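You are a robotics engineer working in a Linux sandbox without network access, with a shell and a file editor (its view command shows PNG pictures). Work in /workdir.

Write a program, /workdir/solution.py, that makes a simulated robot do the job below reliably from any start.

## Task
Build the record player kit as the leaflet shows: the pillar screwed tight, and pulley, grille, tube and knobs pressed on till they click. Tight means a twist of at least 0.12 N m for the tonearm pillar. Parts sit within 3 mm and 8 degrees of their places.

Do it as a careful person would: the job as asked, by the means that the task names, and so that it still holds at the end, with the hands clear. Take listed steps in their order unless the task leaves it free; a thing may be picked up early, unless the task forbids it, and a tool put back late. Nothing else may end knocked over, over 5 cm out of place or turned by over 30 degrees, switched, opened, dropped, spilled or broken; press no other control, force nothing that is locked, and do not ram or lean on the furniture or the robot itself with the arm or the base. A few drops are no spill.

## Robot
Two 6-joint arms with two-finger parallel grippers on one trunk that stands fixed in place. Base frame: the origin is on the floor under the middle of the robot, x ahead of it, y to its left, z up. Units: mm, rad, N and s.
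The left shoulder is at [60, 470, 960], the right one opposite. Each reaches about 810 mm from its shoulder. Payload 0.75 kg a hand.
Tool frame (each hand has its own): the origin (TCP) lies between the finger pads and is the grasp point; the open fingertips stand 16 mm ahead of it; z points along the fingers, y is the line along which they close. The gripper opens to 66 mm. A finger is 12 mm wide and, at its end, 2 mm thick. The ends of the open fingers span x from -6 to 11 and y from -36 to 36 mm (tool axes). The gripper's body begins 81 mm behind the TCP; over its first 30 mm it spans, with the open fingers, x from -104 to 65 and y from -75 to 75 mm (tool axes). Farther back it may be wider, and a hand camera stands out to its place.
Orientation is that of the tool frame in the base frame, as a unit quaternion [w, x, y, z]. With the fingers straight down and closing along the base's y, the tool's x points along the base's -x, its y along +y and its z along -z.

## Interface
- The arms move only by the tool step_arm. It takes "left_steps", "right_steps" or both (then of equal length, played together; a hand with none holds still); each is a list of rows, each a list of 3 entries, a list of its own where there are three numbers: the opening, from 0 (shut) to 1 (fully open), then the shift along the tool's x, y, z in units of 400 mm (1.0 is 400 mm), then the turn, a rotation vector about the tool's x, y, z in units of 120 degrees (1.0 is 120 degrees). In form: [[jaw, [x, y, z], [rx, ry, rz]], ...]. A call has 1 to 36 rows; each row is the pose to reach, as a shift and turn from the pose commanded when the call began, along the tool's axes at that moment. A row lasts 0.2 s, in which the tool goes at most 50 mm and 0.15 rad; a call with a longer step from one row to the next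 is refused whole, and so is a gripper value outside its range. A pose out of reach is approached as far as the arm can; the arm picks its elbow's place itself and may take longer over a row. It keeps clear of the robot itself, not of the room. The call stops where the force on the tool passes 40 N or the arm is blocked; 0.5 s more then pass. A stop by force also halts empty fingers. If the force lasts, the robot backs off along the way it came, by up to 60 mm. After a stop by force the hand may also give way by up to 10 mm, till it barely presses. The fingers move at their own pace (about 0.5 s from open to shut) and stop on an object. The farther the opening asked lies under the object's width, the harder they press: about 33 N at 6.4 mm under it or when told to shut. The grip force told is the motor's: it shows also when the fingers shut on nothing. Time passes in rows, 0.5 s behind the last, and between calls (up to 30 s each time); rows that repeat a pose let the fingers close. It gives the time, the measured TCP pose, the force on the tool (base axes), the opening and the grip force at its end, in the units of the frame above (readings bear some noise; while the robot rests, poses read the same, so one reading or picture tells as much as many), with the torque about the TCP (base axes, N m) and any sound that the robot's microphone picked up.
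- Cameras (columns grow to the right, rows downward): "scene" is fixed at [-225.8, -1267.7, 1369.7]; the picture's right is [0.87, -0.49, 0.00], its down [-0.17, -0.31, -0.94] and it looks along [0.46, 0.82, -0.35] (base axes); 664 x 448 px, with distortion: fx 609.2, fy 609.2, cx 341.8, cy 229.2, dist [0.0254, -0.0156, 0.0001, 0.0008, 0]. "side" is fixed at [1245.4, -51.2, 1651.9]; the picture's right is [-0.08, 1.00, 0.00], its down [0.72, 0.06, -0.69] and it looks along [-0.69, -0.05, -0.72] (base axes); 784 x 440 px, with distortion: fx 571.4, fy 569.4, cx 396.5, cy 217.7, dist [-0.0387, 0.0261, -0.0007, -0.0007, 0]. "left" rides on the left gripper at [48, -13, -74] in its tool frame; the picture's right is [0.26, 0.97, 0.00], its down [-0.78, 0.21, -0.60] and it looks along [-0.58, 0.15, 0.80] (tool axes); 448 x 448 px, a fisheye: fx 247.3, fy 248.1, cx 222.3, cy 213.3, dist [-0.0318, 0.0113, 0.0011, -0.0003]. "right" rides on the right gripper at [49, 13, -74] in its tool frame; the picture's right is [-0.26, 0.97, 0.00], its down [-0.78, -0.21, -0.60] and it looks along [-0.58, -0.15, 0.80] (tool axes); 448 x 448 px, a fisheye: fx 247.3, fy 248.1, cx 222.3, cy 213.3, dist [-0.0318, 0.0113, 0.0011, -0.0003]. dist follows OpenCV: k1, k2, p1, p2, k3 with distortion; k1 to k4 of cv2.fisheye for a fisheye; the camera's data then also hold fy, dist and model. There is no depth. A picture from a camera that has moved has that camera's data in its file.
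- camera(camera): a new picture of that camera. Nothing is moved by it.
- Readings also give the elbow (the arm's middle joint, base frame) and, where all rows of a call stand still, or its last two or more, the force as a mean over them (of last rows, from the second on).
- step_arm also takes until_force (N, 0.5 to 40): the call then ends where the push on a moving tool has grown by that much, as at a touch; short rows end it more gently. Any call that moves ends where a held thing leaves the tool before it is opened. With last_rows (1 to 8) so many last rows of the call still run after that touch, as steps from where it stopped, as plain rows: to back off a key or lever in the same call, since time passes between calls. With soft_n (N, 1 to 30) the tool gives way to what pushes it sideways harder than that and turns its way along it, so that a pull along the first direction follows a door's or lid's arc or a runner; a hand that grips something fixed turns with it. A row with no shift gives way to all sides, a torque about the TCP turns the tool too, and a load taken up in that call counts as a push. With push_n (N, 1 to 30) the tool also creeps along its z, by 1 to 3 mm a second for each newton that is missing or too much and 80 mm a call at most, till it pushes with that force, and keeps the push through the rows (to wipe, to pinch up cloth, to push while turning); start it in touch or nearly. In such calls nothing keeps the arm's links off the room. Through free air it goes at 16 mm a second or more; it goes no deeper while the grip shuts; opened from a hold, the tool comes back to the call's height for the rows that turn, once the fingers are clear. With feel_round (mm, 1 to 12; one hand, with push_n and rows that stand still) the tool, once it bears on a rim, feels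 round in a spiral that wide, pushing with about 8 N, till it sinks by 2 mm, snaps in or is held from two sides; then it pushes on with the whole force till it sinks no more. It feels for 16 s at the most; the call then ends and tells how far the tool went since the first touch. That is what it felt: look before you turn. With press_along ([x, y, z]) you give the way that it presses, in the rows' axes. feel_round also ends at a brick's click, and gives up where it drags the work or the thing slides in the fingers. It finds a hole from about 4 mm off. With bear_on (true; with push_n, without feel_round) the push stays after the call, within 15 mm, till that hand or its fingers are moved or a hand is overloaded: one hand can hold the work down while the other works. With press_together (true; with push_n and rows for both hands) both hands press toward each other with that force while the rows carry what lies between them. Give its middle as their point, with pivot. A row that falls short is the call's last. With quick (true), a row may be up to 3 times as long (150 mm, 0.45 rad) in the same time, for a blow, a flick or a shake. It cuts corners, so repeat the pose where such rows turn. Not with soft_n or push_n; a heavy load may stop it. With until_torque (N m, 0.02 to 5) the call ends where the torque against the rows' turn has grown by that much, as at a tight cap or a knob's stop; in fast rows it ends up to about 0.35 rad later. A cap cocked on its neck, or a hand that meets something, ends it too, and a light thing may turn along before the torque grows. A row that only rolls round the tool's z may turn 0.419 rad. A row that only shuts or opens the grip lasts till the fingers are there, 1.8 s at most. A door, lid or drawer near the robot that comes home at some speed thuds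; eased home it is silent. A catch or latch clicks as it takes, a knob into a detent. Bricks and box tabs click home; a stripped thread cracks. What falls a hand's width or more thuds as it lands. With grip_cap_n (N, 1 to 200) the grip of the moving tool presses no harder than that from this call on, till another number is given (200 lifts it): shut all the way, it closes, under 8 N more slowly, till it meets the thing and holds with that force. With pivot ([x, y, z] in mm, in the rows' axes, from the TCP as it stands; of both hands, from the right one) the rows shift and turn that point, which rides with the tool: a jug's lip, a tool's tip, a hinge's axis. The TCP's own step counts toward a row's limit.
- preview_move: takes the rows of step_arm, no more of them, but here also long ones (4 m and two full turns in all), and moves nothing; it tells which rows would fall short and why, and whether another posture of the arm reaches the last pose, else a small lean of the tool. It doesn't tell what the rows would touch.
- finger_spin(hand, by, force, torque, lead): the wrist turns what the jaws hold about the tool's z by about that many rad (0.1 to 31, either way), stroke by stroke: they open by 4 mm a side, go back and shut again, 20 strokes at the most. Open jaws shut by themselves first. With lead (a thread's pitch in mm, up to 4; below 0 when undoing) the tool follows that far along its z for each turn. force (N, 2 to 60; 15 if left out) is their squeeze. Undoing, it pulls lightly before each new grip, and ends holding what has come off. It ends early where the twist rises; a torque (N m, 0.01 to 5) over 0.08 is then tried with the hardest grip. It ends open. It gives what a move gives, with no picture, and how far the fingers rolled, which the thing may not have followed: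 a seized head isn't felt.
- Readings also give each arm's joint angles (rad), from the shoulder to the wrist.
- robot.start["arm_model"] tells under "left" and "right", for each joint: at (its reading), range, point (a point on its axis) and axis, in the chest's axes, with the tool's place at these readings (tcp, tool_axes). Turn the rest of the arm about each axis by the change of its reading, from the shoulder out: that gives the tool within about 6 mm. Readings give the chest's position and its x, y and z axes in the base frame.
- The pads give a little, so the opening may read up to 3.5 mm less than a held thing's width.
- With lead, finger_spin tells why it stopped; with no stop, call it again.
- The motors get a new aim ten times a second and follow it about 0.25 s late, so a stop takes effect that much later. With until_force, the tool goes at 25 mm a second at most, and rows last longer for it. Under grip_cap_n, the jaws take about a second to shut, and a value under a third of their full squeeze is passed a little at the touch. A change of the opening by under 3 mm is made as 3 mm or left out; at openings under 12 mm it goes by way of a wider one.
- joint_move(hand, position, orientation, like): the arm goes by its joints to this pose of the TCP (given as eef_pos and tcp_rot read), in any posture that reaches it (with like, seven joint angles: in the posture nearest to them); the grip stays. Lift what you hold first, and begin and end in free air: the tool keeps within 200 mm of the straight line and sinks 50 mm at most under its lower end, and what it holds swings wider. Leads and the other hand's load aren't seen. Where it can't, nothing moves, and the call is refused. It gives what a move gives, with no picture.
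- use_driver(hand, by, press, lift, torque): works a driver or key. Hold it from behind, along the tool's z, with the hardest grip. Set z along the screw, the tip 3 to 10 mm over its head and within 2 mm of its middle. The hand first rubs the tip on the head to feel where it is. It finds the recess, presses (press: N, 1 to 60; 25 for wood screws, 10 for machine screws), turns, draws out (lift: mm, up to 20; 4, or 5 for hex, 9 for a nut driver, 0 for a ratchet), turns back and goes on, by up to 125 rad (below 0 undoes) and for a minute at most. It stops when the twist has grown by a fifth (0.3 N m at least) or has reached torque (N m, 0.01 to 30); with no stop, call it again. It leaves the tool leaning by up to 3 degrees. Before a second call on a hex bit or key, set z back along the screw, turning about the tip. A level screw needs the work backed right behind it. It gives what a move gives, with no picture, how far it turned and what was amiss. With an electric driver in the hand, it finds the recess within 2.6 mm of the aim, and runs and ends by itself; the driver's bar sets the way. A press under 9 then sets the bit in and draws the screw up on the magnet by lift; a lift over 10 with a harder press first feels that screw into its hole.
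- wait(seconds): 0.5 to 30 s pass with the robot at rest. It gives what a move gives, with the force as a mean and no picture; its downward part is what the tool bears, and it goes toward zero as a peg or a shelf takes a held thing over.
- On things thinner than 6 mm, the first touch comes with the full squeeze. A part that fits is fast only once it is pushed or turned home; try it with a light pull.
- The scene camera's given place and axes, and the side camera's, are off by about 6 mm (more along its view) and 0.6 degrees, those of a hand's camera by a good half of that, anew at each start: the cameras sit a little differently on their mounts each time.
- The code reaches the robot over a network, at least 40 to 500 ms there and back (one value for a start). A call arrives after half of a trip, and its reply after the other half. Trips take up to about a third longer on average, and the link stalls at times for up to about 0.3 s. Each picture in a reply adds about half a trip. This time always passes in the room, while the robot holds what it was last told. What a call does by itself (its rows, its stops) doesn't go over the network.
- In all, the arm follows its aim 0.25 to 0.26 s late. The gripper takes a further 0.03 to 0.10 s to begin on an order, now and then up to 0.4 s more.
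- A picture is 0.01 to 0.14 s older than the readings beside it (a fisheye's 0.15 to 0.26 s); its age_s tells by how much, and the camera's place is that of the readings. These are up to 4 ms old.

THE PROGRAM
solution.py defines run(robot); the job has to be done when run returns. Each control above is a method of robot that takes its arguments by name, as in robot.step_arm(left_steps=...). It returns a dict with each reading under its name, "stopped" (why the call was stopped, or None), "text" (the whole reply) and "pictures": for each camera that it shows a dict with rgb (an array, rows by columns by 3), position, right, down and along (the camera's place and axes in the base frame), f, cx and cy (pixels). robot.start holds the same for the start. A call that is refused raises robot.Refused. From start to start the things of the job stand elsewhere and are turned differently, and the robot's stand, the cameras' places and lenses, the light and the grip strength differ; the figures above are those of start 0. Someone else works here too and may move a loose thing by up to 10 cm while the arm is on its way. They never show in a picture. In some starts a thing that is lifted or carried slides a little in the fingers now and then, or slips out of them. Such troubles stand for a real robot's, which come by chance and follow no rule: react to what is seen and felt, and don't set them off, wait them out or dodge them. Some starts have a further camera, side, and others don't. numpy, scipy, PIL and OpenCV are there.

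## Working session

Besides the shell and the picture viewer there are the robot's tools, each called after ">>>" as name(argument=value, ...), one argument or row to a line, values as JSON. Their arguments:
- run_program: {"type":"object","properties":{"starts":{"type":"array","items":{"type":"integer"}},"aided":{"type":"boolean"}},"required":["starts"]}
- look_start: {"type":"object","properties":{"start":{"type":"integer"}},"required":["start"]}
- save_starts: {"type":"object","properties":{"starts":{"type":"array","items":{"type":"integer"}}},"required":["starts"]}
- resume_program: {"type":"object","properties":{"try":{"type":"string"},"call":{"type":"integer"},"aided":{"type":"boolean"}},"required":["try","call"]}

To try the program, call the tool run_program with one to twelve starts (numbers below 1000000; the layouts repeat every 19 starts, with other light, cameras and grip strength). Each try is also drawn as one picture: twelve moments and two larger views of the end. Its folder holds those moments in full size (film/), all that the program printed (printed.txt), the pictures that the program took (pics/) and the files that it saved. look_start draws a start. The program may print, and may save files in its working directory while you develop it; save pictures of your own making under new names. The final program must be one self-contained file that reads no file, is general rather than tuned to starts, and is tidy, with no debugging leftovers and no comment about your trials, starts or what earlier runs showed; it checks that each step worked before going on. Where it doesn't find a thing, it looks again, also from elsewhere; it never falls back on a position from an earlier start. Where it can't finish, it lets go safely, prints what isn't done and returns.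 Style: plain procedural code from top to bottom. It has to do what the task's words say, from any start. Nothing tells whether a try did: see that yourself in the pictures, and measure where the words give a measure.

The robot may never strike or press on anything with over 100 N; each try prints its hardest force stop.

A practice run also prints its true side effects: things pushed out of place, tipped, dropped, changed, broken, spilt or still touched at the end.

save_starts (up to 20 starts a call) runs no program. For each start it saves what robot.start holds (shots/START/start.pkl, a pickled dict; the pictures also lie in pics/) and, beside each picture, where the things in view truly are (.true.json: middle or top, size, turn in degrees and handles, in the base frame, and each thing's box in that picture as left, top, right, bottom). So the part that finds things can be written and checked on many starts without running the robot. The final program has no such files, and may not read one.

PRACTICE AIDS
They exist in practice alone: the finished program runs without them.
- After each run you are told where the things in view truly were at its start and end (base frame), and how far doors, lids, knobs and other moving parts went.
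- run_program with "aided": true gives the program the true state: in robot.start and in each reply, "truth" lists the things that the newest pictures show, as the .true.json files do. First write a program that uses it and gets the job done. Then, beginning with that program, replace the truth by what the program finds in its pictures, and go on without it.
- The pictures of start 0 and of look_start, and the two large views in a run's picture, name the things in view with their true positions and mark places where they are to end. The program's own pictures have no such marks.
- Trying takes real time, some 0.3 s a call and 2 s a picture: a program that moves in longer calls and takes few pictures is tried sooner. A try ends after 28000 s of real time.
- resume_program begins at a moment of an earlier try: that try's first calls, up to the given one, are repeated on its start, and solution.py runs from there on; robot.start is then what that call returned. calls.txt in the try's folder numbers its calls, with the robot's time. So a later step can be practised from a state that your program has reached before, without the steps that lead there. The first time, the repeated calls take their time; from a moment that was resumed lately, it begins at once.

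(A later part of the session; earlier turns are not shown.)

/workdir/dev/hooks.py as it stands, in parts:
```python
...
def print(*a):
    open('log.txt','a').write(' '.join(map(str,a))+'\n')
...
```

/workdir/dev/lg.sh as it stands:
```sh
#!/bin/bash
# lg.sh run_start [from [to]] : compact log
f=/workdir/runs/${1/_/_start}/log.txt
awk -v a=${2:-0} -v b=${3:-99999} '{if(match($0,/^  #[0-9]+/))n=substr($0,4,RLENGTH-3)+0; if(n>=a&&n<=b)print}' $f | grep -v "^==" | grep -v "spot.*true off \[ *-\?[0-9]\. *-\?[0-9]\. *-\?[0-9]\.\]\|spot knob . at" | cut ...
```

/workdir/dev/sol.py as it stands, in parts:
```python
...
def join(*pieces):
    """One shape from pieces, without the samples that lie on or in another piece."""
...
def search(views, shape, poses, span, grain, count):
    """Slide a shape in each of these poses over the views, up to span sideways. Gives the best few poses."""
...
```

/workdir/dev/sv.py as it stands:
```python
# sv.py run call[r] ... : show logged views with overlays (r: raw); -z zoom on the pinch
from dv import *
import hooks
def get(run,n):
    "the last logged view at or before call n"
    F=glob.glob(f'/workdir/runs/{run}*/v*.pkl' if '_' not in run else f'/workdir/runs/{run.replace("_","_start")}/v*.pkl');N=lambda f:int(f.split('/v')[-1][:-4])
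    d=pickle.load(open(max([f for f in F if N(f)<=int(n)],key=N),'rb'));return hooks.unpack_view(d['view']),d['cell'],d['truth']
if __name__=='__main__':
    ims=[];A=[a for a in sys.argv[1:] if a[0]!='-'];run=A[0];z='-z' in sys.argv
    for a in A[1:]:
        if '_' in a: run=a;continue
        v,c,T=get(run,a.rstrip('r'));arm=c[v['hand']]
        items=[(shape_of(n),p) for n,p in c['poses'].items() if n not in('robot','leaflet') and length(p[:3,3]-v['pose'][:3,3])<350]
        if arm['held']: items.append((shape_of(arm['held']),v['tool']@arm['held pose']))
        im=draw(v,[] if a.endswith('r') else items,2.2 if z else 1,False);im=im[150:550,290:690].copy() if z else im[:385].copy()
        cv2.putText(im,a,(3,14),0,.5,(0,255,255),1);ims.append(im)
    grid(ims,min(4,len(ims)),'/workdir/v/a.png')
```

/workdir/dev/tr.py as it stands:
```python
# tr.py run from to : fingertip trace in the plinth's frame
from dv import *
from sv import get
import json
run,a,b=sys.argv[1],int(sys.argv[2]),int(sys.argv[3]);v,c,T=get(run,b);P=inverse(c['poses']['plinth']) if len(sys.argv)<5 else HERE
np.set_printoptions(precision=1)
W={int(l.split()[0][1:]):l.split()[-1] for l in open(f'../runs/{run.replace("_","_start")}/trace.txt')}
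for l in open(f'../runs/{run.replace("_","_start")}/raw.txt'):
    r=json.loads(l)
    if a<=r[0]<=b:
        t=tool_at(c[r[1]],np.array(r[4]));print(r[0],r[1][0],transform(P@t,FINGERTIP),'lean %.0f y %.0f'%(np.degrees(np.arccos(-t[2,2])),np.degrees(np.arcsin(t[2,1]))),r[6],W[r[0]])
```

```bash
cd /workdir; for d in runs/04[3-5]_start* runs/050_start*; do echo -n "${d:5} "; grep "inspect cartridge" $d/log.txt | tail -1 | sed 's/.*err/err/; s/  */ /g' | tr '\n' ' '; echo; done; python3 - <<'E'
import glob,re
for d in sorted(glob.glob('runs/04[4-6]_start*')+glob.glob('runs/050_start*')):
    L=open(d+'/log.txt').read().split('\n');o=[];cur=None
    for l in L:
        m=re.search(r'inspect (knob \d|\w+) .*err \[(.*?)\]',l)
        if m:
            cur=m[1]
            if cur=='pulley': o.append('p%s/t%s'%(m[2].split()[1],l.split()[-1]))
        if cur=='pulley' and l.startswith('pressed'): o.append(l.split()[1]+re.sub(r'\.\d|,','',l[l.rfind('['):]))
        if cur=='pulley' and 'snap' in l: o.append('SNAP')
    print(d[5:],' '.join(o)[:200])
E
cd dev; rm -f ../v/a.png; python3 sv.py 050_start11417 1743 1852 1963 -z; grep -n "def bore_shown" -B1 -A22 ../src/45_finding.py
```

```text
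043_start5708 err [0.7 0.7 2.1] TRUE [ 53.3 -73.1 54. ] tilt 3 
043_start5710  #926 inspect cartridge NOT SEEN TRUE [-81. 51.1 58. ] tilt 7 
043_start5711 err [0.8 0.1 1.9] TRUE [ 55. -75. 54.] tilt 3 
043_start5712 err [0.3 0.3 2.3] TRUE [ 53.3 -74.1 54. ] tilt 2 
043_start5714 err [0.3 0.5 4.2] TRUE [ 58.2 -74.1 54. ] tilt 4 
043_start5715 err [ 0.4 -2. 2.6] TRUE [ 50.3 -74.1 53. ] tilt 0 
043_start5717 err [ 1.3 -1.5 1.2] TRUE [ 58. -73.2 53. ] tilt 0 
043_start5718 
044_start1918 
044_start5700 err [0.6 0.5 2.2] TRUE [ 56.3 -74. 54. ] tilt 2 
044_start5701 err [0.1 0.3 0.7] TRUE [ 56. -74. 53.] tilt 0 
044_start5702 err [0.7 0.6 2.3] TRUE [ 54.4 -74.9 53. ] tilt 2 
044_start5703 err [0.4 0.7 1.2] TRUE [ 56.3 -74. 53. ] tilt 2 
044_start5704 err [0.8 0.8 2.8] TRUE [ 54.7 -74.8 54. ] tilt 5 
044_start5705 err [0.3 0. 0.4] TRUE [ 57.6 -74. 53. ] tilt 0 
044_start5706 
044_start5716 err [0.6 0.5 1. ] TRUE [ 56.3 -74. 53. ] tilt 0 
044_start5718 err [0.8 0.2 2.2] TRUE [ 55.8 -75.4 53. ] tilt 0 
045_start7602 err [0.5 0.6 2.2] TRUE [ 56.5 -74. 53. ] tilt 2 
045_start7604 err [0.5 0.2 1.8] TRUE [ 54.9 -74.7 53. ] tilt 0 
045_start7606 err [0.9 1. 1.1] TRUE [ 57.3 -74.7 53. ] tilt 1 
045_start7607 
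045_start7609 err [ 0. -0.1 1.6] TRUE [ 56. -73.8 53. ] tilt 0 
045_start7610 err [1. 0.7 1. ] TRUE [ 54.9 -73.2 53. ] tilt 2 
045_start7611 err [ 0.5 -0. 1.4] TRUE [ 57.7 -74. 53. ] tilt 0 
045_start7613 
045_start7615 err [0.2 0.1 0.3] TRUE [ 53. -74. 53.] tilt 0 
045_start7618 err [0.8 1.1 5.2] TRUE [ 56.5 -75.6 54. ] tilt 4 
050_start11400 err [ 0.6 -0.6 1.9] TRUE [ 54.3 -74.1 53. ] tilt 2 
050_start11403 err [0.1 0.1 0.8] TRUE [ 53.3 -74.1 53. ] tilt 0 
050_start11404 
050_start11406 err [0.8 1.1 3.7] TRUE [ 55.1 -74.3 53. ] tilt 1 
050_start11407 err [0.4 0.5 2.4] TRUE [ 54.2 -74.3 53. ] tilt 0 
050_start11408 err [1. 1.4 2.8] TRUE [ 55.3 -74. 54. ] tilt 4 
050_start11412 err [0.6 0.2 2.2] TRUE [ 57. -75. 53.] tilt 0 
050_start11414 err [ 1. -0.7 3.2] TRUE [ 56.7 -74. 53. ] tilt 0 
050_start11417 err [0.6 1.1 4.2] TRUE [ 58.1 -75.1 54. ] tilt 4 
050_start11418 err [0.4 0.8 1.9] TRUE [ 54.6 -74.3 54. ] tilt 3 
044_start1918 p0.6/t0 SNAP 36[8 11 31] p-0.7/t0
044_start5700 p0.6/t0 SNAP 28[0 -1 19] p-0.1/t0
044_start5701 p0.3/t0 SNAP 20[1 -2 14] p-0.5/t0
044_start5702 p0.5/t0 SNAP 24[0 2 18] p-0.8/t0
044_start5703 p0./t0 SNAP 40[3 -5 30] p-0.8/t0
044_start5704 p0.7/t0 SNAP 20[-1 3 13] p-0.4/t0
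044_start5705 p0.1/t0 SNAP 24[0 -1 19] p-0.6/t0
044_start5706 p0.3/t0 SNAP 16[-1 -2 10] p-0.3/t0
044_start5716 p-0.2/t0 SNAP 28[1 -2 19] p-0.5/t0
044_start5718 p0.3/t0 SNAP 48[-6 -8 -0] p-0.6/t0
045_start7602 p-0.1/t0 48[1 4 33] p0.3/t0 SNAP 24[1 1 17] p-0.6/t0
045_start7604 p0.1/t0 44[3 -4 36] p-0.4/t0 p-0.8/t180 36[4 -5 32] p-0.8/t180 p0.3/t0 SNAP 20[3 -4 14] p-0.5/t0
045_start7606 p0.4/t0 SNAP 28[7 8 21] p-0.7/t0
045_start7607 p0.4/t0 SNAP 16[-1 1 9] p-0.9/t0
045_start7609 p0.1/t0 SNAP 28[1 4 20] p-0.7/t0
045_start7610 p0.1/t0 SNAP 24[0 1 17] p-0.4/t0
045_start7611 p-0.1/t0 SNAP 24[-0 -1 16] p-0.9/t0
045_start7613 p0.6/t0 SNAP 24[2 -2 20] p-1./t0
045_start7615 p-0.1/t0 SNAP 24[2 -2 16] p-0.4/t0
045_start7618 p0.7/t0 40[8 11 33] p0.5/t0 SNAP 36[1 1 24] p0./t0
046_start9500 p0.3/t0 SNAP 32[1 -2 23] p-0.5/t0
046_start9503 p0.5/t0 SNAP 24[0 -2 19] p-0.7/t0
046_start9504 p0.1/t0 48[11 -10 32] p0.6/t0 44[2 -1 0] p0.5/t0 p-1./t180 44[12 -11 34] p-0.8/t180 p0.3/t0 SNAP 24[4 -3 17] p-0.5/t0
046_start9506 p0.7/t0 SNAP 28[6 6 20] p-0.2/t0
046_start9507 p0.5/t0 SNAP 36[3 -1 25] p-0.4/t0
046_start9508 p0.1/t0 SNAP 20[-0 -1 12] p-1./t0
046_start9512 p-1.2/t0 SNAP 20[3 -3 15] p-1.1/t0
046_start9514 p0.6/t0 SNAP 28[1 -2 22] p-0.7/t0
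046_start9517 p0.1/t0 SNAP 16[-1 1 15] p-0.6/t0
046_start9518 p0.4/t0 48[9 11 31] p0.5/t0 SNAP 32[9 11 26] p-0.7/t0
050_start11400 p0.4/t0 SNAP 28[1 -1 23] p-0.8/t0
050_start11403 p0.4/t0 SNAP 28[2 -3 21] p-0.3/t0
050_start11404 p0.3/t0 36[4 -7 30] p0.3/t0 40[9 -10 35] SNAP p-0.7/t0 p-0.3/t0 40[8 -11 36] p-0.6/t0
050_start11406 p0./t0 SNAP 36[7 9 28] p-0.6/t0
050_start11407 p0.3/t0 44[5 -6 31] p0.4/t0 SNAP 32[0 -1 24] p-0.6/t0
050_start11408 p0.6/t0 SNAP 20[0 -1 13] p-1.1/t0
050_start11412 p0.5/t0 SNAP 20[0 -2 13] p-0.7/t0
050_start11414 p-0./t0 48[4 -6 32] p0.2/t0 SNAP 24[-0 0 18] p-0.8/t0
050_start11417 p0.2/t0 SNAP 12[1 -0 7] p-0.5/t0
050_start11418 p-0./t0 SNAP 20[4 5 13] p-0.9/t0
154-
155:def bore_shown(views, pose, blockers):
156-    """How strongly the views speak for a bore in a knob's underside, or against it. A bore may look dark or bright."""
157-    points, proof = transform(pose, np.vstack([ring_round(0 * UP, 2), ring_round(0 * UP, 6.5)])), 0.0
158-    for view in views:
159-        eye, pixels = view["pose"][:3, 3], project(view, points)
160-        if sample(view["free"], pixels).mean() > 0.85 and not hidden(blockers, eye, points).any():
161-            bore, face = sample(view["rgb"], pixels)[:, 0].reshape(2, -1)
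162-            contrast = np.abs(bore / np.median(face) - 1).mean()
163-            proof += max(unit(pose[:3, 3] - eye) @ pose[:3, 2] - 0.25, 0) * min(contrast - 0.1, 0.2)
164-    return proof
165-
166-
167-def long_pin_shown(name, views, pose, blockers):
168-    """How strongly the views speak for a part's upper pin being its longer one, or against it. Something
169-    must stand out from the background where only that pin reaches."""
170-    (flat, ball, radius), body = PINS[name], placed(SHAPES[name]["solids"][:1], pose)
171-    frame, proof = body["frame"][0], 0.0
172-    for view in views:
173-        eye = view["pose"][:3, 3]
174-        sight = transform(inverse(frame), eye) - flat * UP
175-        across, sine = unit(np.cross(UP, sight)), length(unit(sight)[:2]) + 1e-9
176-        short, long = flat + (radius - 0.7) * abs(unit(sight)[2]) / sine, ball + radius / sine
177-        heights = np.add.outer([short - 1.2 / sine, (short + long) / 2, long + 1.2 / sine], [-0.4, 0, 0.4])Traceback (most recent call last):
  File "/workdir/dev/sv.py", line 12, in <module>
    v,c,T=get(run,a.rstrip('r'));arm=c[v['hand']]
          ~~~^^^^^^^^^^^^^^^^^^^
  File "/workdir/dev/sv.py", line 7, in get
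    d=pickle.load(open(max([f for f in F if N(f)<=int(n)],key=N),'rb'));return hooks.unpack_view(d['view']),d['cell'],d['truth']
                       ~~~^^^^^^^^^^^^^^^^^^^^^^^^^^^^^^^^^^^^^^
ValueError: max() iterable argument is empty
```

View /workdir/v/a.png

```text
The path /workdir/v/a.png does not exist. Please provide a valid path.
```

```bash
cd /workdir/dev; python3 sv.py 050_11417 1743 1852 1963 -z; cat sv.py | head -30; ls ../start0/pics; cat ../start0/pics/*side*.json | head -c 1500; ls ../shots | head -3; python3 -c "
import json,glob
f=glob.glob('../shots/0/pics/*side*.true.json')+glob.glob('../shots/0/*side*.true.json');print(f);print(open(f[0]).read()[:1500])"
```

```text
# sv.py run call[r] ... : show logged views with overlays (r: raw); -z zoom on the pinch
from dv import *
import hooks
def get(run,n):
    "the last logged view at or before call n"
    F=glob.glob(f'/workdir/runs/{run}*/v*.pkl' if '_' not in run else f'/workdir/runs/{run.replace("_","_start")}/v*.pkl');N=lambda f:int(f.split('/v')[-1][:-4])
    d=pickle.load(open(max([f for f in F if N(f)<=int(n)],key=N),'rb'));return hooks.unpack_view(d['view']),d['cell'],d['truth']
if __name__=='__main__':
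    ims=[];A=[a for a in sys.argv[1:] if a[0]!='-'];run=A[0];z='-z' in sys.argv
    for a in A[1:]:
        if '_' in a: run=a;continue
        v,c,T=get(run,a.rstrip('r'));arm=c[v['hand']]
        items=[(shape_of(n),p) for n,p in c['poses'].items() if n not in('robot','leaflet') and length(p[:3,3]-v['pose'][:3,3])<350]
        if arm['held']: items.append((shape_of(arm['held']),v['tool']@arm['held pose']))
        im=draw(v,[] if a.endswith('r') else items,2.2 if z else 1,False);im=im[150:550,290:690].copy() if z else im[:385].copy()
        cv2.putText(im,a,(3,14),0,.5,(0,255,255),1);ims.append(im)
    grid(ims,min(4,len(ims)),'/workdir/v/a.png')
000_left.json
000_left.png
000_right.json
000_right.png
000_scene.json
000_scene.png
000_side.json
000_side.png
{"position": [1245.4, -51.2, 1651.9], "right": [-0.0773, 0.997, 0.0], "down": [0.7207, 0.0558, -0.691], "along": [-0.689, -0.0534, -0.7228], "f": 571.4, "cx": 396.5, "cy": 217.7, "fy": 569.4, "dist": [-0.0387, 0.0261, -0.0007, -0.0007, 0], "model": "radial", "age_s": 0.035}0
1
10
['../shots/0/pics/000_side.true.json']
{"time_s": 0.0, "things": [{"name": "player plinth", "centre": [550.0, 70.0, 772.0], "size": [300.0, 220.0, 64.0], "yaw": -90.0, "tilt": 0, "foot_top_z": [740.0, 804.0], "box": [405, 227, 570, 334]}, {"name": "brass bearing bush", "centre": [514.0, 237.0, 752.0], "size": [28.0, 28.0, 27.0], "yaw": -27.0, "tilt": 71, "foot_top_z": [729.0, 774.0], "box": [562, 263, 574, 278]}, {"name": "small motor", "centre": [444.0, 231.0, 755.0], "size": [30.0, 30.0, 41.0], "yaw": -3.0, "tilt": 81, "foot_top_z": [731.0, 779.0], "box": [557, 236, 571, 252]}, {"name": "rubber idler wheel", "centre": [511.0, -314.0, 751.0], "size": [30.0, 30.0, 11.0], "yaw": -91.0, "tilt": 0, "foot_top_z": [746.0, 757.0], "box": [288, 247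, 304, 261]}, {"name": "drive hub", "centre": [447.0, 339.0, 770.0], "size": [50.0, 50.0, 60.0], "yaw": 48.0, "tilt": 44, "foot_top_z": [724.0, 815.0], "box": [601, 232, 628, 256]}, {"name": "turntable platter", "centre": [600.0, 380.0, 765.0], "size": [170.0, 170.0, 10.0], "yaw": 0.0, "tilt": 0, "foot_top_z": [760.0, 770.0], "box": [603, 271, 698, 348]}, {"name": "singles adapter", "centre": [440.0, -333.0, 751.0], "size": [38.0, 38.0, 11.0], "yaw": -90.0, "tilt": 0, "foot_top_z": [746.0, 757.0], "box": [285, 220, 303, 236]}, {"name": "forked arm rest", "centre": [590.0, -210.0, 782.0], "size": [18.0, 14.0, 70.0], "yaw": -90.0, "tilt": 0, "foot_top_z": [747.0, 817.0], "box": [333, 264, 345, 291]}, {"name": "tonearm", "centre": [547.0, -145.0, 764.0], "size": [22.0, 194.0, 16.0
```

View /workdir/v/a.png

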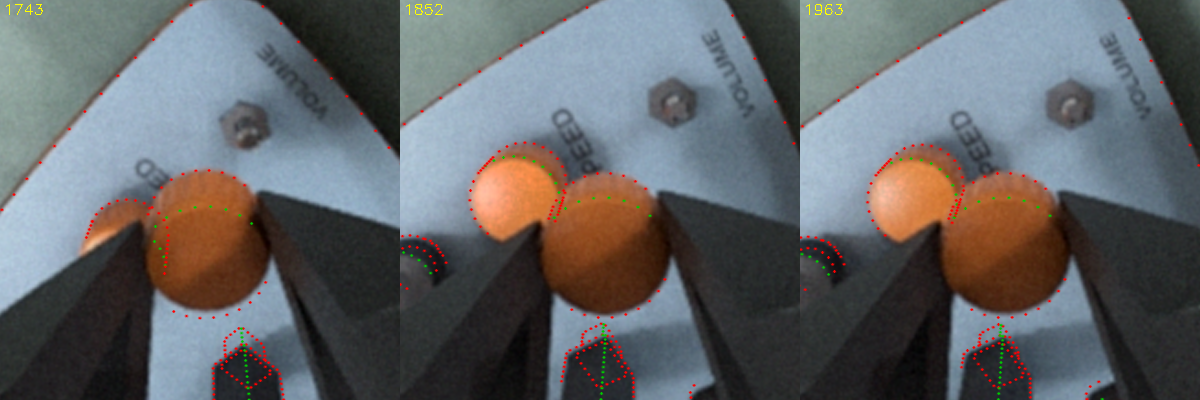

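View /workdir/runs/050_start11404/film.png

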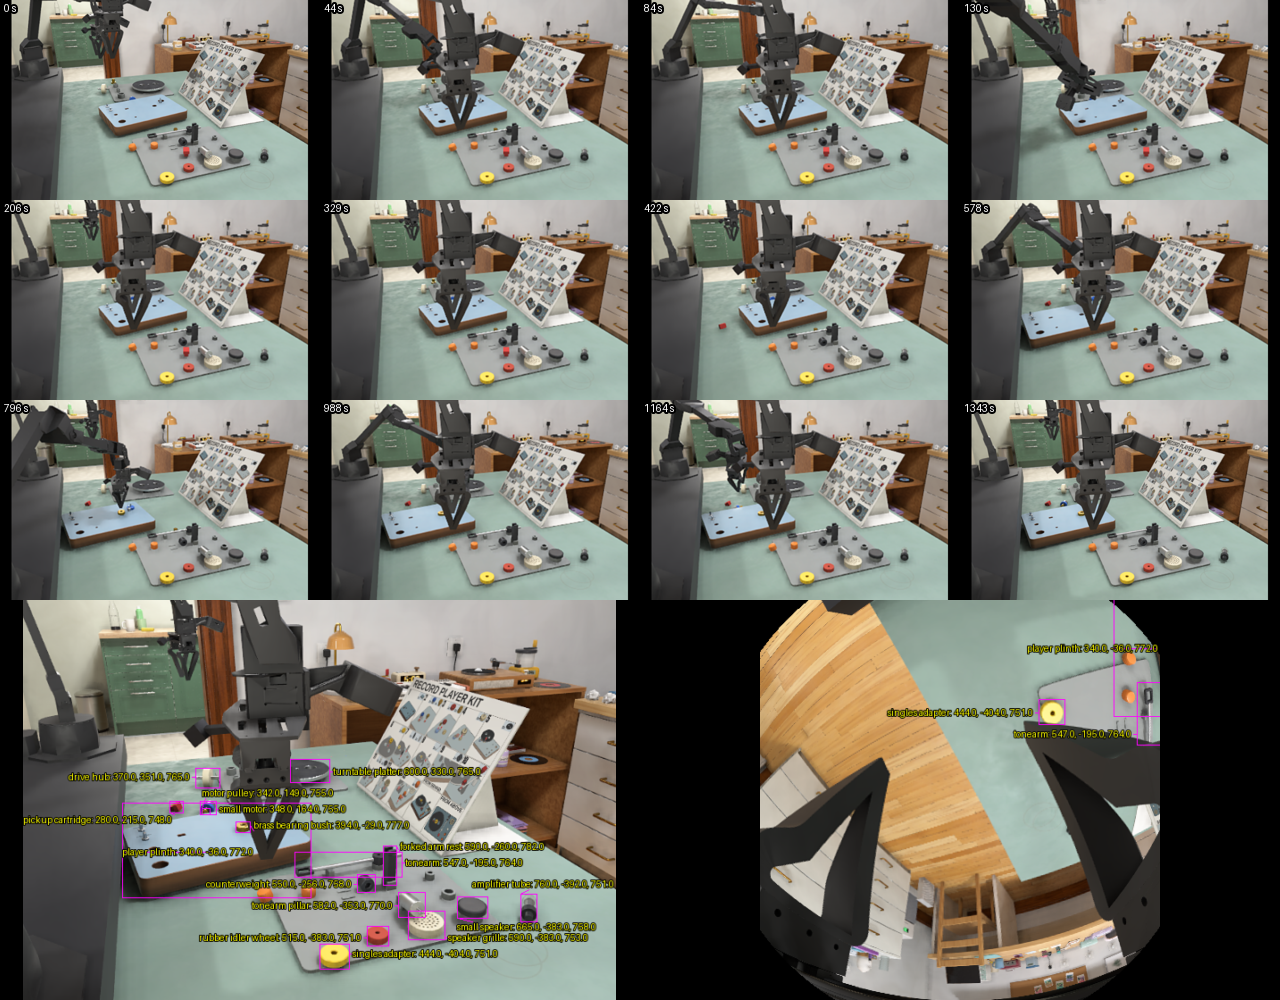

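```bash
cd /workdir; dev/lg.sh 050_11400 236 620 | cut -c1-420; echo; dev/lg.sh 050_11412 1060 1260 | grep -v inspect | cut -c1-900; echo; dev/lg.sh 050_11406 700 830 | cut -c1-500; echo; dev/lg.sh 050_11408 630 720 | cut -c1-500;  echo; dev/lg.sh 050_11418 168 260 | cut -c1-400
```

```text
#239 examine pillar 0.15 ends 0.11 0.03; #239 spot pillar NOT FOUND true [[690.0, -222.0, 757.0], 90]; 
#239 candidates pillar [0.21, 0.2, 0.12]; #252 examine pillar 0.21 ends 0.11 0.05; #265 examine pillar 0.19 ends 0.09 0.03; #278 examine pillar 0.20 ends 0.06 0.11; 
#278 slide left web [-80 -15] lean 0 [552.4 70.3] -> [296 48] (goal [296 48]); #290 grasp seen 0.64 miss [-0.2 -0.3 0.2] width 44.8; 
#308 locate_plinth [293.2 46.3] yaw -90.8; 
#308 pick motor left w30/30 pitch 45 lean 39 cost 1.3 at [445 231 755] t82 off [-19 7 -0] t81; 
Setback: the motor is not where it was; 
#314 locate_plinth [299.3 60.1] yaw -91.1; 
#324 pick motor left w30/30 pitch 45 lean 36 cost 2.1 at [428 239 755] t81 off [-2 -1 0] t81; 
Setback: the fingers missed the motor; 
#340 locate_plinth [332.1 60.7] yaw -91.3; 
#399 candidates pulley [0.07]; #412 examine pulley 0.20; 
#412 pick motor left w30/30 pitch 45 lean 34 cost 2.5 at [428 239 756] t79 off [-2 -1 -1] t81; 
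Setback: the fingers missed the motor; 
#428 locate_plinth [330.9 60.6] yaw -91.3; 
#510 candidates motor [0.28]; #524 examine motor 0.32; 
#524 pick motor left w30/30 pitch 52 lean 31 cost 3.4 at [428 239 755] t80 off [-2 -1 -0] t81; #535 grasp seen 0.38 miss [-3.6 -1.5 -3.8] width 27.9; #536 row 3 (left hand): the held thing left the tool; 
Setback: the motor is not held as it should be; 
#541 locate_plinth [330.8 60.3] yaw -91.3; 
#550 pick motor left w30/30 pitch 60 lean 21 cost 2.5 at [484 209 755] t81 off [-2 -0 -0] t81; #563 grasp seen 0.34 miss [0 0.1 1.7] width 28.3; #564 put seat lean 60; #568 held 0.28 moved [0.3 -0.5 -0.6] w 28.3 tilt 0/1; #572 held 0.25 moved [-0.7 0.1 0 ] w 28.3 tilt 1/1; entry [0.5 -0 -5.2] [-1.3, 1.8, 2.5]; left [0.1 -0.8 1.1] [-5.2, 8.7, 14.9]; 
#598 inspect motor 0.36 at [-104.6 -35.8 0.6] err [0.5 -0.3 0.3] TRUE [-104.4 -35.8 1 ] tilt 0; 
#598 pick bush left w28/28 pitch 45 lean 24 cost 0.9 at [516 237 752] t69 off [-2 -0 -0] t71; #614 grasp seen 0.48 miss [-0.4 -0.7 0.8] width 26.6; #615 put seat lean 45; #619 held 0.43 moved [0.1 -0.2 0.9] w 26.6 tilt 0/3; 


#1069 pick cartridge right w18/18 pitch 15 lean 15 cost 0.7 at [628 -244 758] t0 off [-5 -9 -1] t74; 
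Setback: the cartridge is not where it was; #1074 track_plinth NONE; 
#1078 locate_plinth [295 -17.9] yaw -90.7; 
#1107 pick cartridge right w18/18 pitch 38 lean 37 cost 2.6 at [626 -257 757] t74 off [-3 4 -0] t74; #1121 grasp seen 0.53 miss [-0.3 0.3 0.7] width 16.9; #1122 put seat lean 37; #1140 held 0.51 moved [-0.1 0.4 -0.1] w 16.9 tilt 1/0; #1144 held 0.50 moved [-0 0 -0.4] w 16.9 tilt 1/1; entry [0.9 1 15 ] [-4.0, -5.2, 15.9]; #1150 the right went: [-20.3, -30.8, -16.6]: SANK; felt [-22.1 -30.9 0.3] [-0.7, -1.5, 2.4]; #1155 held 0.45 moved [-0.1 0.2 0.2] w 16.9 tilt 2/1; entry [0.7 -0.1 18.6] [1.7, 0.5, 7.6]; #1160 the right went: [-14.1, -9.2, -7.6]: SANK; felt [-15.7 -9.2 13.1] [-2.7, -3.2, 0.1]; 
Setback: the cartridge doesn't go in; #1171 held 0.50 moved [-0.1 -0 -0 ] w 16.9 tilt 5/4; #1181 put_aside ok; #1184 track_plinth NONE; 
#1188 locate_plinth [295 -18] yaw -90.8; 
#1246 candidates cartridge [0.23]; #1259 examine cartridge 0.42; 
#1259 pick cartridge right w24/24 pitch 52 lean 38 cost 2.6 at [314 -289 749] t91 off [-3 3 -0] t90; 


#700 inspect hub 0.47 at [-55 0.2 19.4] err [0.2 0.4 0.5] TRUE [-55.1 0.8 21 ] tilt 1; 
#700 pick platter left w43/43 pitch 22 lean 23 cost 12.7 at [612 269 765] t1 off [-12 11 0] t0; #712 grasp seen 0.65 miss [0.1 -0.7 0.2] width 44.4; #715 held 0.64 moved [1.1 -0.8 0.4] w 44.2 tilt 2/1; #715 put seat lean 21; #719 held 0.59 moved [0.5 -0.4 0.1] w 44.2 tilt 0/0; 
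Setback: the platter has turned in the fingers; #726 held 0.66 moved [-0.1 0.1 0 ] w 43.9 tilt 1/1; #736 put_aside ok; 
#738 locate_plinth [368.8 -31.6] yaw 163.9; 
#749 inspect idler 0.57 at [-92 -17.1 16.9] err [0.3 -0.6 0.9] TRUE [-91.6 -17.3 18 ] tilt 0; 
#759 inspect hub 0.48 at [-55.1 0.3 19.4] err [0.4 0.4 1.1] TRUE [-55.1 0.8 21 ] tilt 1; 
#769 candidates platter [0.29, 0.14, 0.14]; #782 examine platter 0.34; #782 spot platter at [313 424 746] t1 off [-16 4 -1] t0; 
#782 pick platter left w43/43 pitch 22 lean 22 cost 11.3 at [313 424 746] t1 off [-16 4 -1] t0; #792 grasp seen 0.72 miss [1 -0.6 0.1] width 44.4; #795 held 0.57 moved [16.3 -0.8 2.6] w 44.0 tilt 16/16; #795 put seat lean 10; #799 held 0.75 moved [0.4 -0.4 0.2] w 44.0 tilt 4/4; #803 held 0.75 moved [0.5 -0.2 0 ] w 44.0 tilt 3/3; entry [0 -0.1 -8.3] [9.1, -10.7, -5.6]; left [1.3 -2.3 1.3] [1.8, -2.6, 4.9]; 

#636 grasp seen 0.58 miss [-0 2.5 -0.7] width 36.9; #637 put seat lean 22; #641 held 0.05 moved [0 -0.5 0.5] w 36.9 tilt 0/1; #645 held 0.06 moved [-0 -0.1 0.2] w 36.9 tilt 1/1; entry [0.3 1 -5.3] [0.4, 0.7, 1.6]; left [0.3 1.8 -0.2] [-0.8, -4.1, 10.4]; 
#672 inspect adapter NOT SEEN TRUE [-56 0 42] tilt 0; 
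#682 inspect adapter 0.16 at [-55.1 0 40.3] err [0.2 -0.4 1.9] TRUE [-56 0 42] tilt 0; 
#682 pick rest right w18/18 pitch 7 lean 7 cost 0.4 at [593 -159 781] t0 off [-3 -1 1] t0; #696 grasp seen 0.47 miss [-0.3 0.2 2.9] width 17.1; #697 put seat lean 7; #701 held 0.38 moved [-0.4 -0.2 -0.7] w 17.1 tilt 0/1; #705 held 0.43 moved [1.8 0.1 -0.3] w 17.1 tilt 2/1; entry [0.3 -0.2 -5.1] [1.0, 0.8, 2.9]; left [0.2 0.1 8.7] [0.6, 0.9, 12.8]; 

#170 examine pillar 0.31 ends 0.19 0.04; 
Setback: the cartridge is not where it was; #177 track_plinth NONE; 
#180 locate_plinth [503.7 -38.4] yaw 175.6; 
#190 candidates cartridge [0.25]; #203 examine cartridge 0.27; #216 grasp seen 0.14 miss [-0.4 0.8 0.7] width 23.1; 
Setback: the cartridge is not held as it should be; #221 held 0.03 moved [-0.3 -1.5 1.1] w 23.1 tilt 180/87; #231 put_aside ok; 
#233 locate_plinth [504.2 -37.3] yaw 175.7; 
#243 candidates cartridge [0.26]; #256 examine cartridge 0.45; 
```

```bash
cd /workdir/dev; export OMP_NUM_THREADS=1; python3 tr.py 050_11400 324 338 | cut -c1-170; cat t24.py; python3 t24.py 050_11412 1140 1160 17; python3 tr.py 050_11412 1140 1160 | cut -c1-170; rm -f ../v/a.png; python3 sv.py 050_11400 308 312 327 340 415 050_11412 1140 1144 1155
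```

```text
325 l [-168.1   98.2    8.6] lean 36 y 0 [0.6, 0.7, 2.2] 65.9
326 l [-168.1   98.     8.4] lean 36 y 0 [0.9, -1.4, 0.7] 65.9
328 l [-162.8  108.4    3.9] lean 37 y -1 [-8.0, 3.7, 15.0] 38.3
329 l [-163.   109.2    3.7] lean 37 y -1 [-7.5, 1.4, 14.1] 38.7
330 l [-163.2  109.     3.7] lean 37 y -1 [-2.2, -0.2, 11.6] 39.1
331 l [-163.3  108.9    3.8] lean 37 y -1 [0.1, -4.2, 9.0] 39.4
332 l [-166.   107.5    4.1] lean 37 y -1 [-0.2, -4.1, 9.9] 39.2
333 l [-168.7  106.     3.8] lean 37 y -1 [0.7, -2.9, 9.3] 39.4
334 l [-168.6  106.2    3.6] lean 37 y -1 [-3.9, -4.1, 16.5] 38.7
335 l [-168.5  106.5    3.4] lean 37 y -1 [-7.5, -0.2, 22.4] 38.5
336 l [-186.1  107.6  -12. ] lean 36 y 1 [-0.1, -1.3, 1.1] 0.0
337 l [-186.2  106.8  -12.6] lean 35 y 1 [0.6, 0.2, 1.7] 10.1
338 l [-178.3   79.8   22.2] lean 36 y 2 [2.3, -1.6, -3.9] 10.1
from dv import *
from sv import get
import json
run,a,b=sys.argv[1],int(sys.argv[2]),int(sys.argv[3]);v,c,T=get(run,a)
np.set_printoptions(precision=2,suppress=True)
for l in open(f'../runs/{run.replace("_","_start")}/raw.txt'):
    r=json.loads(l)
    if a<=r[0]<=b:
        t=tool_at(c[r[1]],np.array(r[4]));P=hand_points(float(sys.argv[4]));out=[]
        for n,p in c['poses'].items():
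            g=gaps(placed(shape_of(n)['solids'],p),transform(t,P)).min(0)
            if g.min()<25: out.append((n,round(float(g.min())),P[g.argmin()].round().tolist()))
        print(r[0],np.array(r[4]),r[6],out)
1141 [0.92 0.6  1.39 0.56 1.57 0.81] [-1.5, -2.5, 3.1] [('hand', -11, [-117.0, 26.0, -122.0])]
1142 [0.92 0.62 1.41 0.56 1.54 0.78] [-1.3, -2.1, 12.4] [('hand', -19, [-109.0, 26.0, -110.0])]
1143 [0.92 0.62 1.41 0.56 1.54 0.79] [0.1, -2.0, 12.0] [('hand', -19, [-109.0, 26.0, -110.0])]
1145 [0.92 0.62 1.42 0.55 1.54 0.78] [-1.1, -3.8, 7.5] [('hand', -19, [-109.0, 26.0, -110.0])]
1146 [0.92 0.62 1.42 0.55 1.54 0.78] [-3.4, -5.9, 10.3] [('hand', -19, [-109.0, 26.0, -110.0])]
1147 [0.92 0.62 1.42 0.55 1.54 0.78] [-2.7, -3.0, 10.0] [('hand', -19, [-109.0, 26.0, -110.0])]
1148 [0.92 0.62 1.42 0.55 1.54 0.78] [-3.5, -3.9, 11.9] [('hand', -19, [-109.0, 26.0, -110.0])]
1149 [0.92 0.62 1.42 0.55 1.54 0.78] [-4.0, -5.2, 15.9] [('hand', -20, [-109.0, 26.0, -110.0])]
1150 [0.9  0.65 1.5  0.6  1.61 0.68] [-0.7, -1.5, 2.4] [('pillar', 15, [-100.0, 26.0, -98.0]), ('tonearm', 13, [-100.0, 26.0, -98.0]), ('counterweight', 14, [-117.0, 26.0, -122.0]), ('hand', 4, [-35.0, 35.0, -230.0])]
1152 [0.92 0.59 1.39 0.56 1.58 0.79] [-0.8, -1.0, -2.6] [('hand', -12, [-117.0, 26.0, -122.0])]
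1153 [0.92 0.61 1.41 0.55 1.54 0.77] [-0.9, -2.2, 2.8] [('hand', -17, [-109.0, 26.0, -110.0])]
1154 [0.92 0.61 1.41 0.55 1.54 0.77] [-1.1, -1.9, 3.0] [('hand', -17, [-109.0, 26.0, -110.0])]
1156 [0.92 0.61 1.41 0.55 1.54 0.77] [0.6, -2.0, 3.3] [('hand', -17, [-109.0, 26.0, -110.0])]
1157 [0.92 0.61 1.41 0.55 1.54 0.76] [-0.2, 0.1, 0.9] [('hand', -17, [-109.0, 26.0, -110.0])]
1158 [0.92 0.62 1.41 0.56 1.55 0.77] [-0.2, -0.2, 2.9] [('hand', -18, [-109.0, 26.0, -110.0])]
1159 [0.92 0.62 1.41 0.56 1.55 0.77] [1.7, 0.5, 7.6] [('hand', -18, [-109.0, 26.0, -110.0])]
1160 [0.89 0.66 1.45 0.65 1.61 0.76] [-2.7, -3.2, 0.1] [('tonearm', 25, [-2.0, 11.0, 16.0]), ('counterweight', 24, [-109.0, 13.0, -110.0]), ('hand', -12, [-25.0, 75.0, -102.0])]
1141 r [ 52.7 -73.3 101.8] lean 37 y 1 [-1.5, -2.5, 3.1] 16.9
1142 r [ 53.5 -73.8  86.1] lean 37 y 1 [-1.3, -2.1, 12.4] 16.9
1143 r [ 53.5 -73.8  85.8] lean 37 y 1 [0.1, -2.0, 12.0] 16.9
1145 r [ 55.7 -74.6  85. ] lean 37 y 1 [-1.1, -3.8, 7.5] 16.9
1146 r [ 56.6 -74.6  84.8] lean 37 y 0 [-3.4, -5.9, 10.3] 16.9
1147 r [ 56.6 -74.6  84.7] lean 37 y 0 [-2.7, -3.0, 10.0] 16.9
1148 r [ 56.3 -74.4  84.3] lean 37 y 1 [-3.5, -3.9, 11.9] 16.9
1149 r [ 55.6 -74.   83.5] lean 37 y 1 [-4.0, -5.2, 15.9] 16.9
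1150 r [ 87.6 -96.1  69. ] lean 46 y -1 [-0.7, -1.5, 2.4] 16.9
1152 r [ 54.4 -70.8 106.5] lean 37 y 2 [-0.8, -1.0, -2.6] 16.9
1153 r [ 54.6 -71.6  88.4] lean 37 y 2 [-0.9, -2.2, 2.8] 16.9
1154 r [ 54.6 -71.6  88.4] lean 37 y 2 [-1.1, -1.9, 3.0] 16.9
1156 r [ 54.7 -71.7  88.4] lean 37 y 2 [0.6, -2.0, 3.3] 16.9
1157 r [ 55.3 -72.3  88.2] lean 37 y 2 [-0.2, 0.1, 0.9] 16.9
1158 r [ 56.6 -73.6  88.2] lean 37 y 1 [-0.2, -0.2, 2.9] 16.9
1159 r [ 56.4 -73.4  87.4] lean 37 y 1 [1.7, 0.5, 7.6] 16.9
1160 r [ 65.4 -89.2  82.1] lean 46 y -1 [-2.7, -3.2, 0.1] 16.9
```

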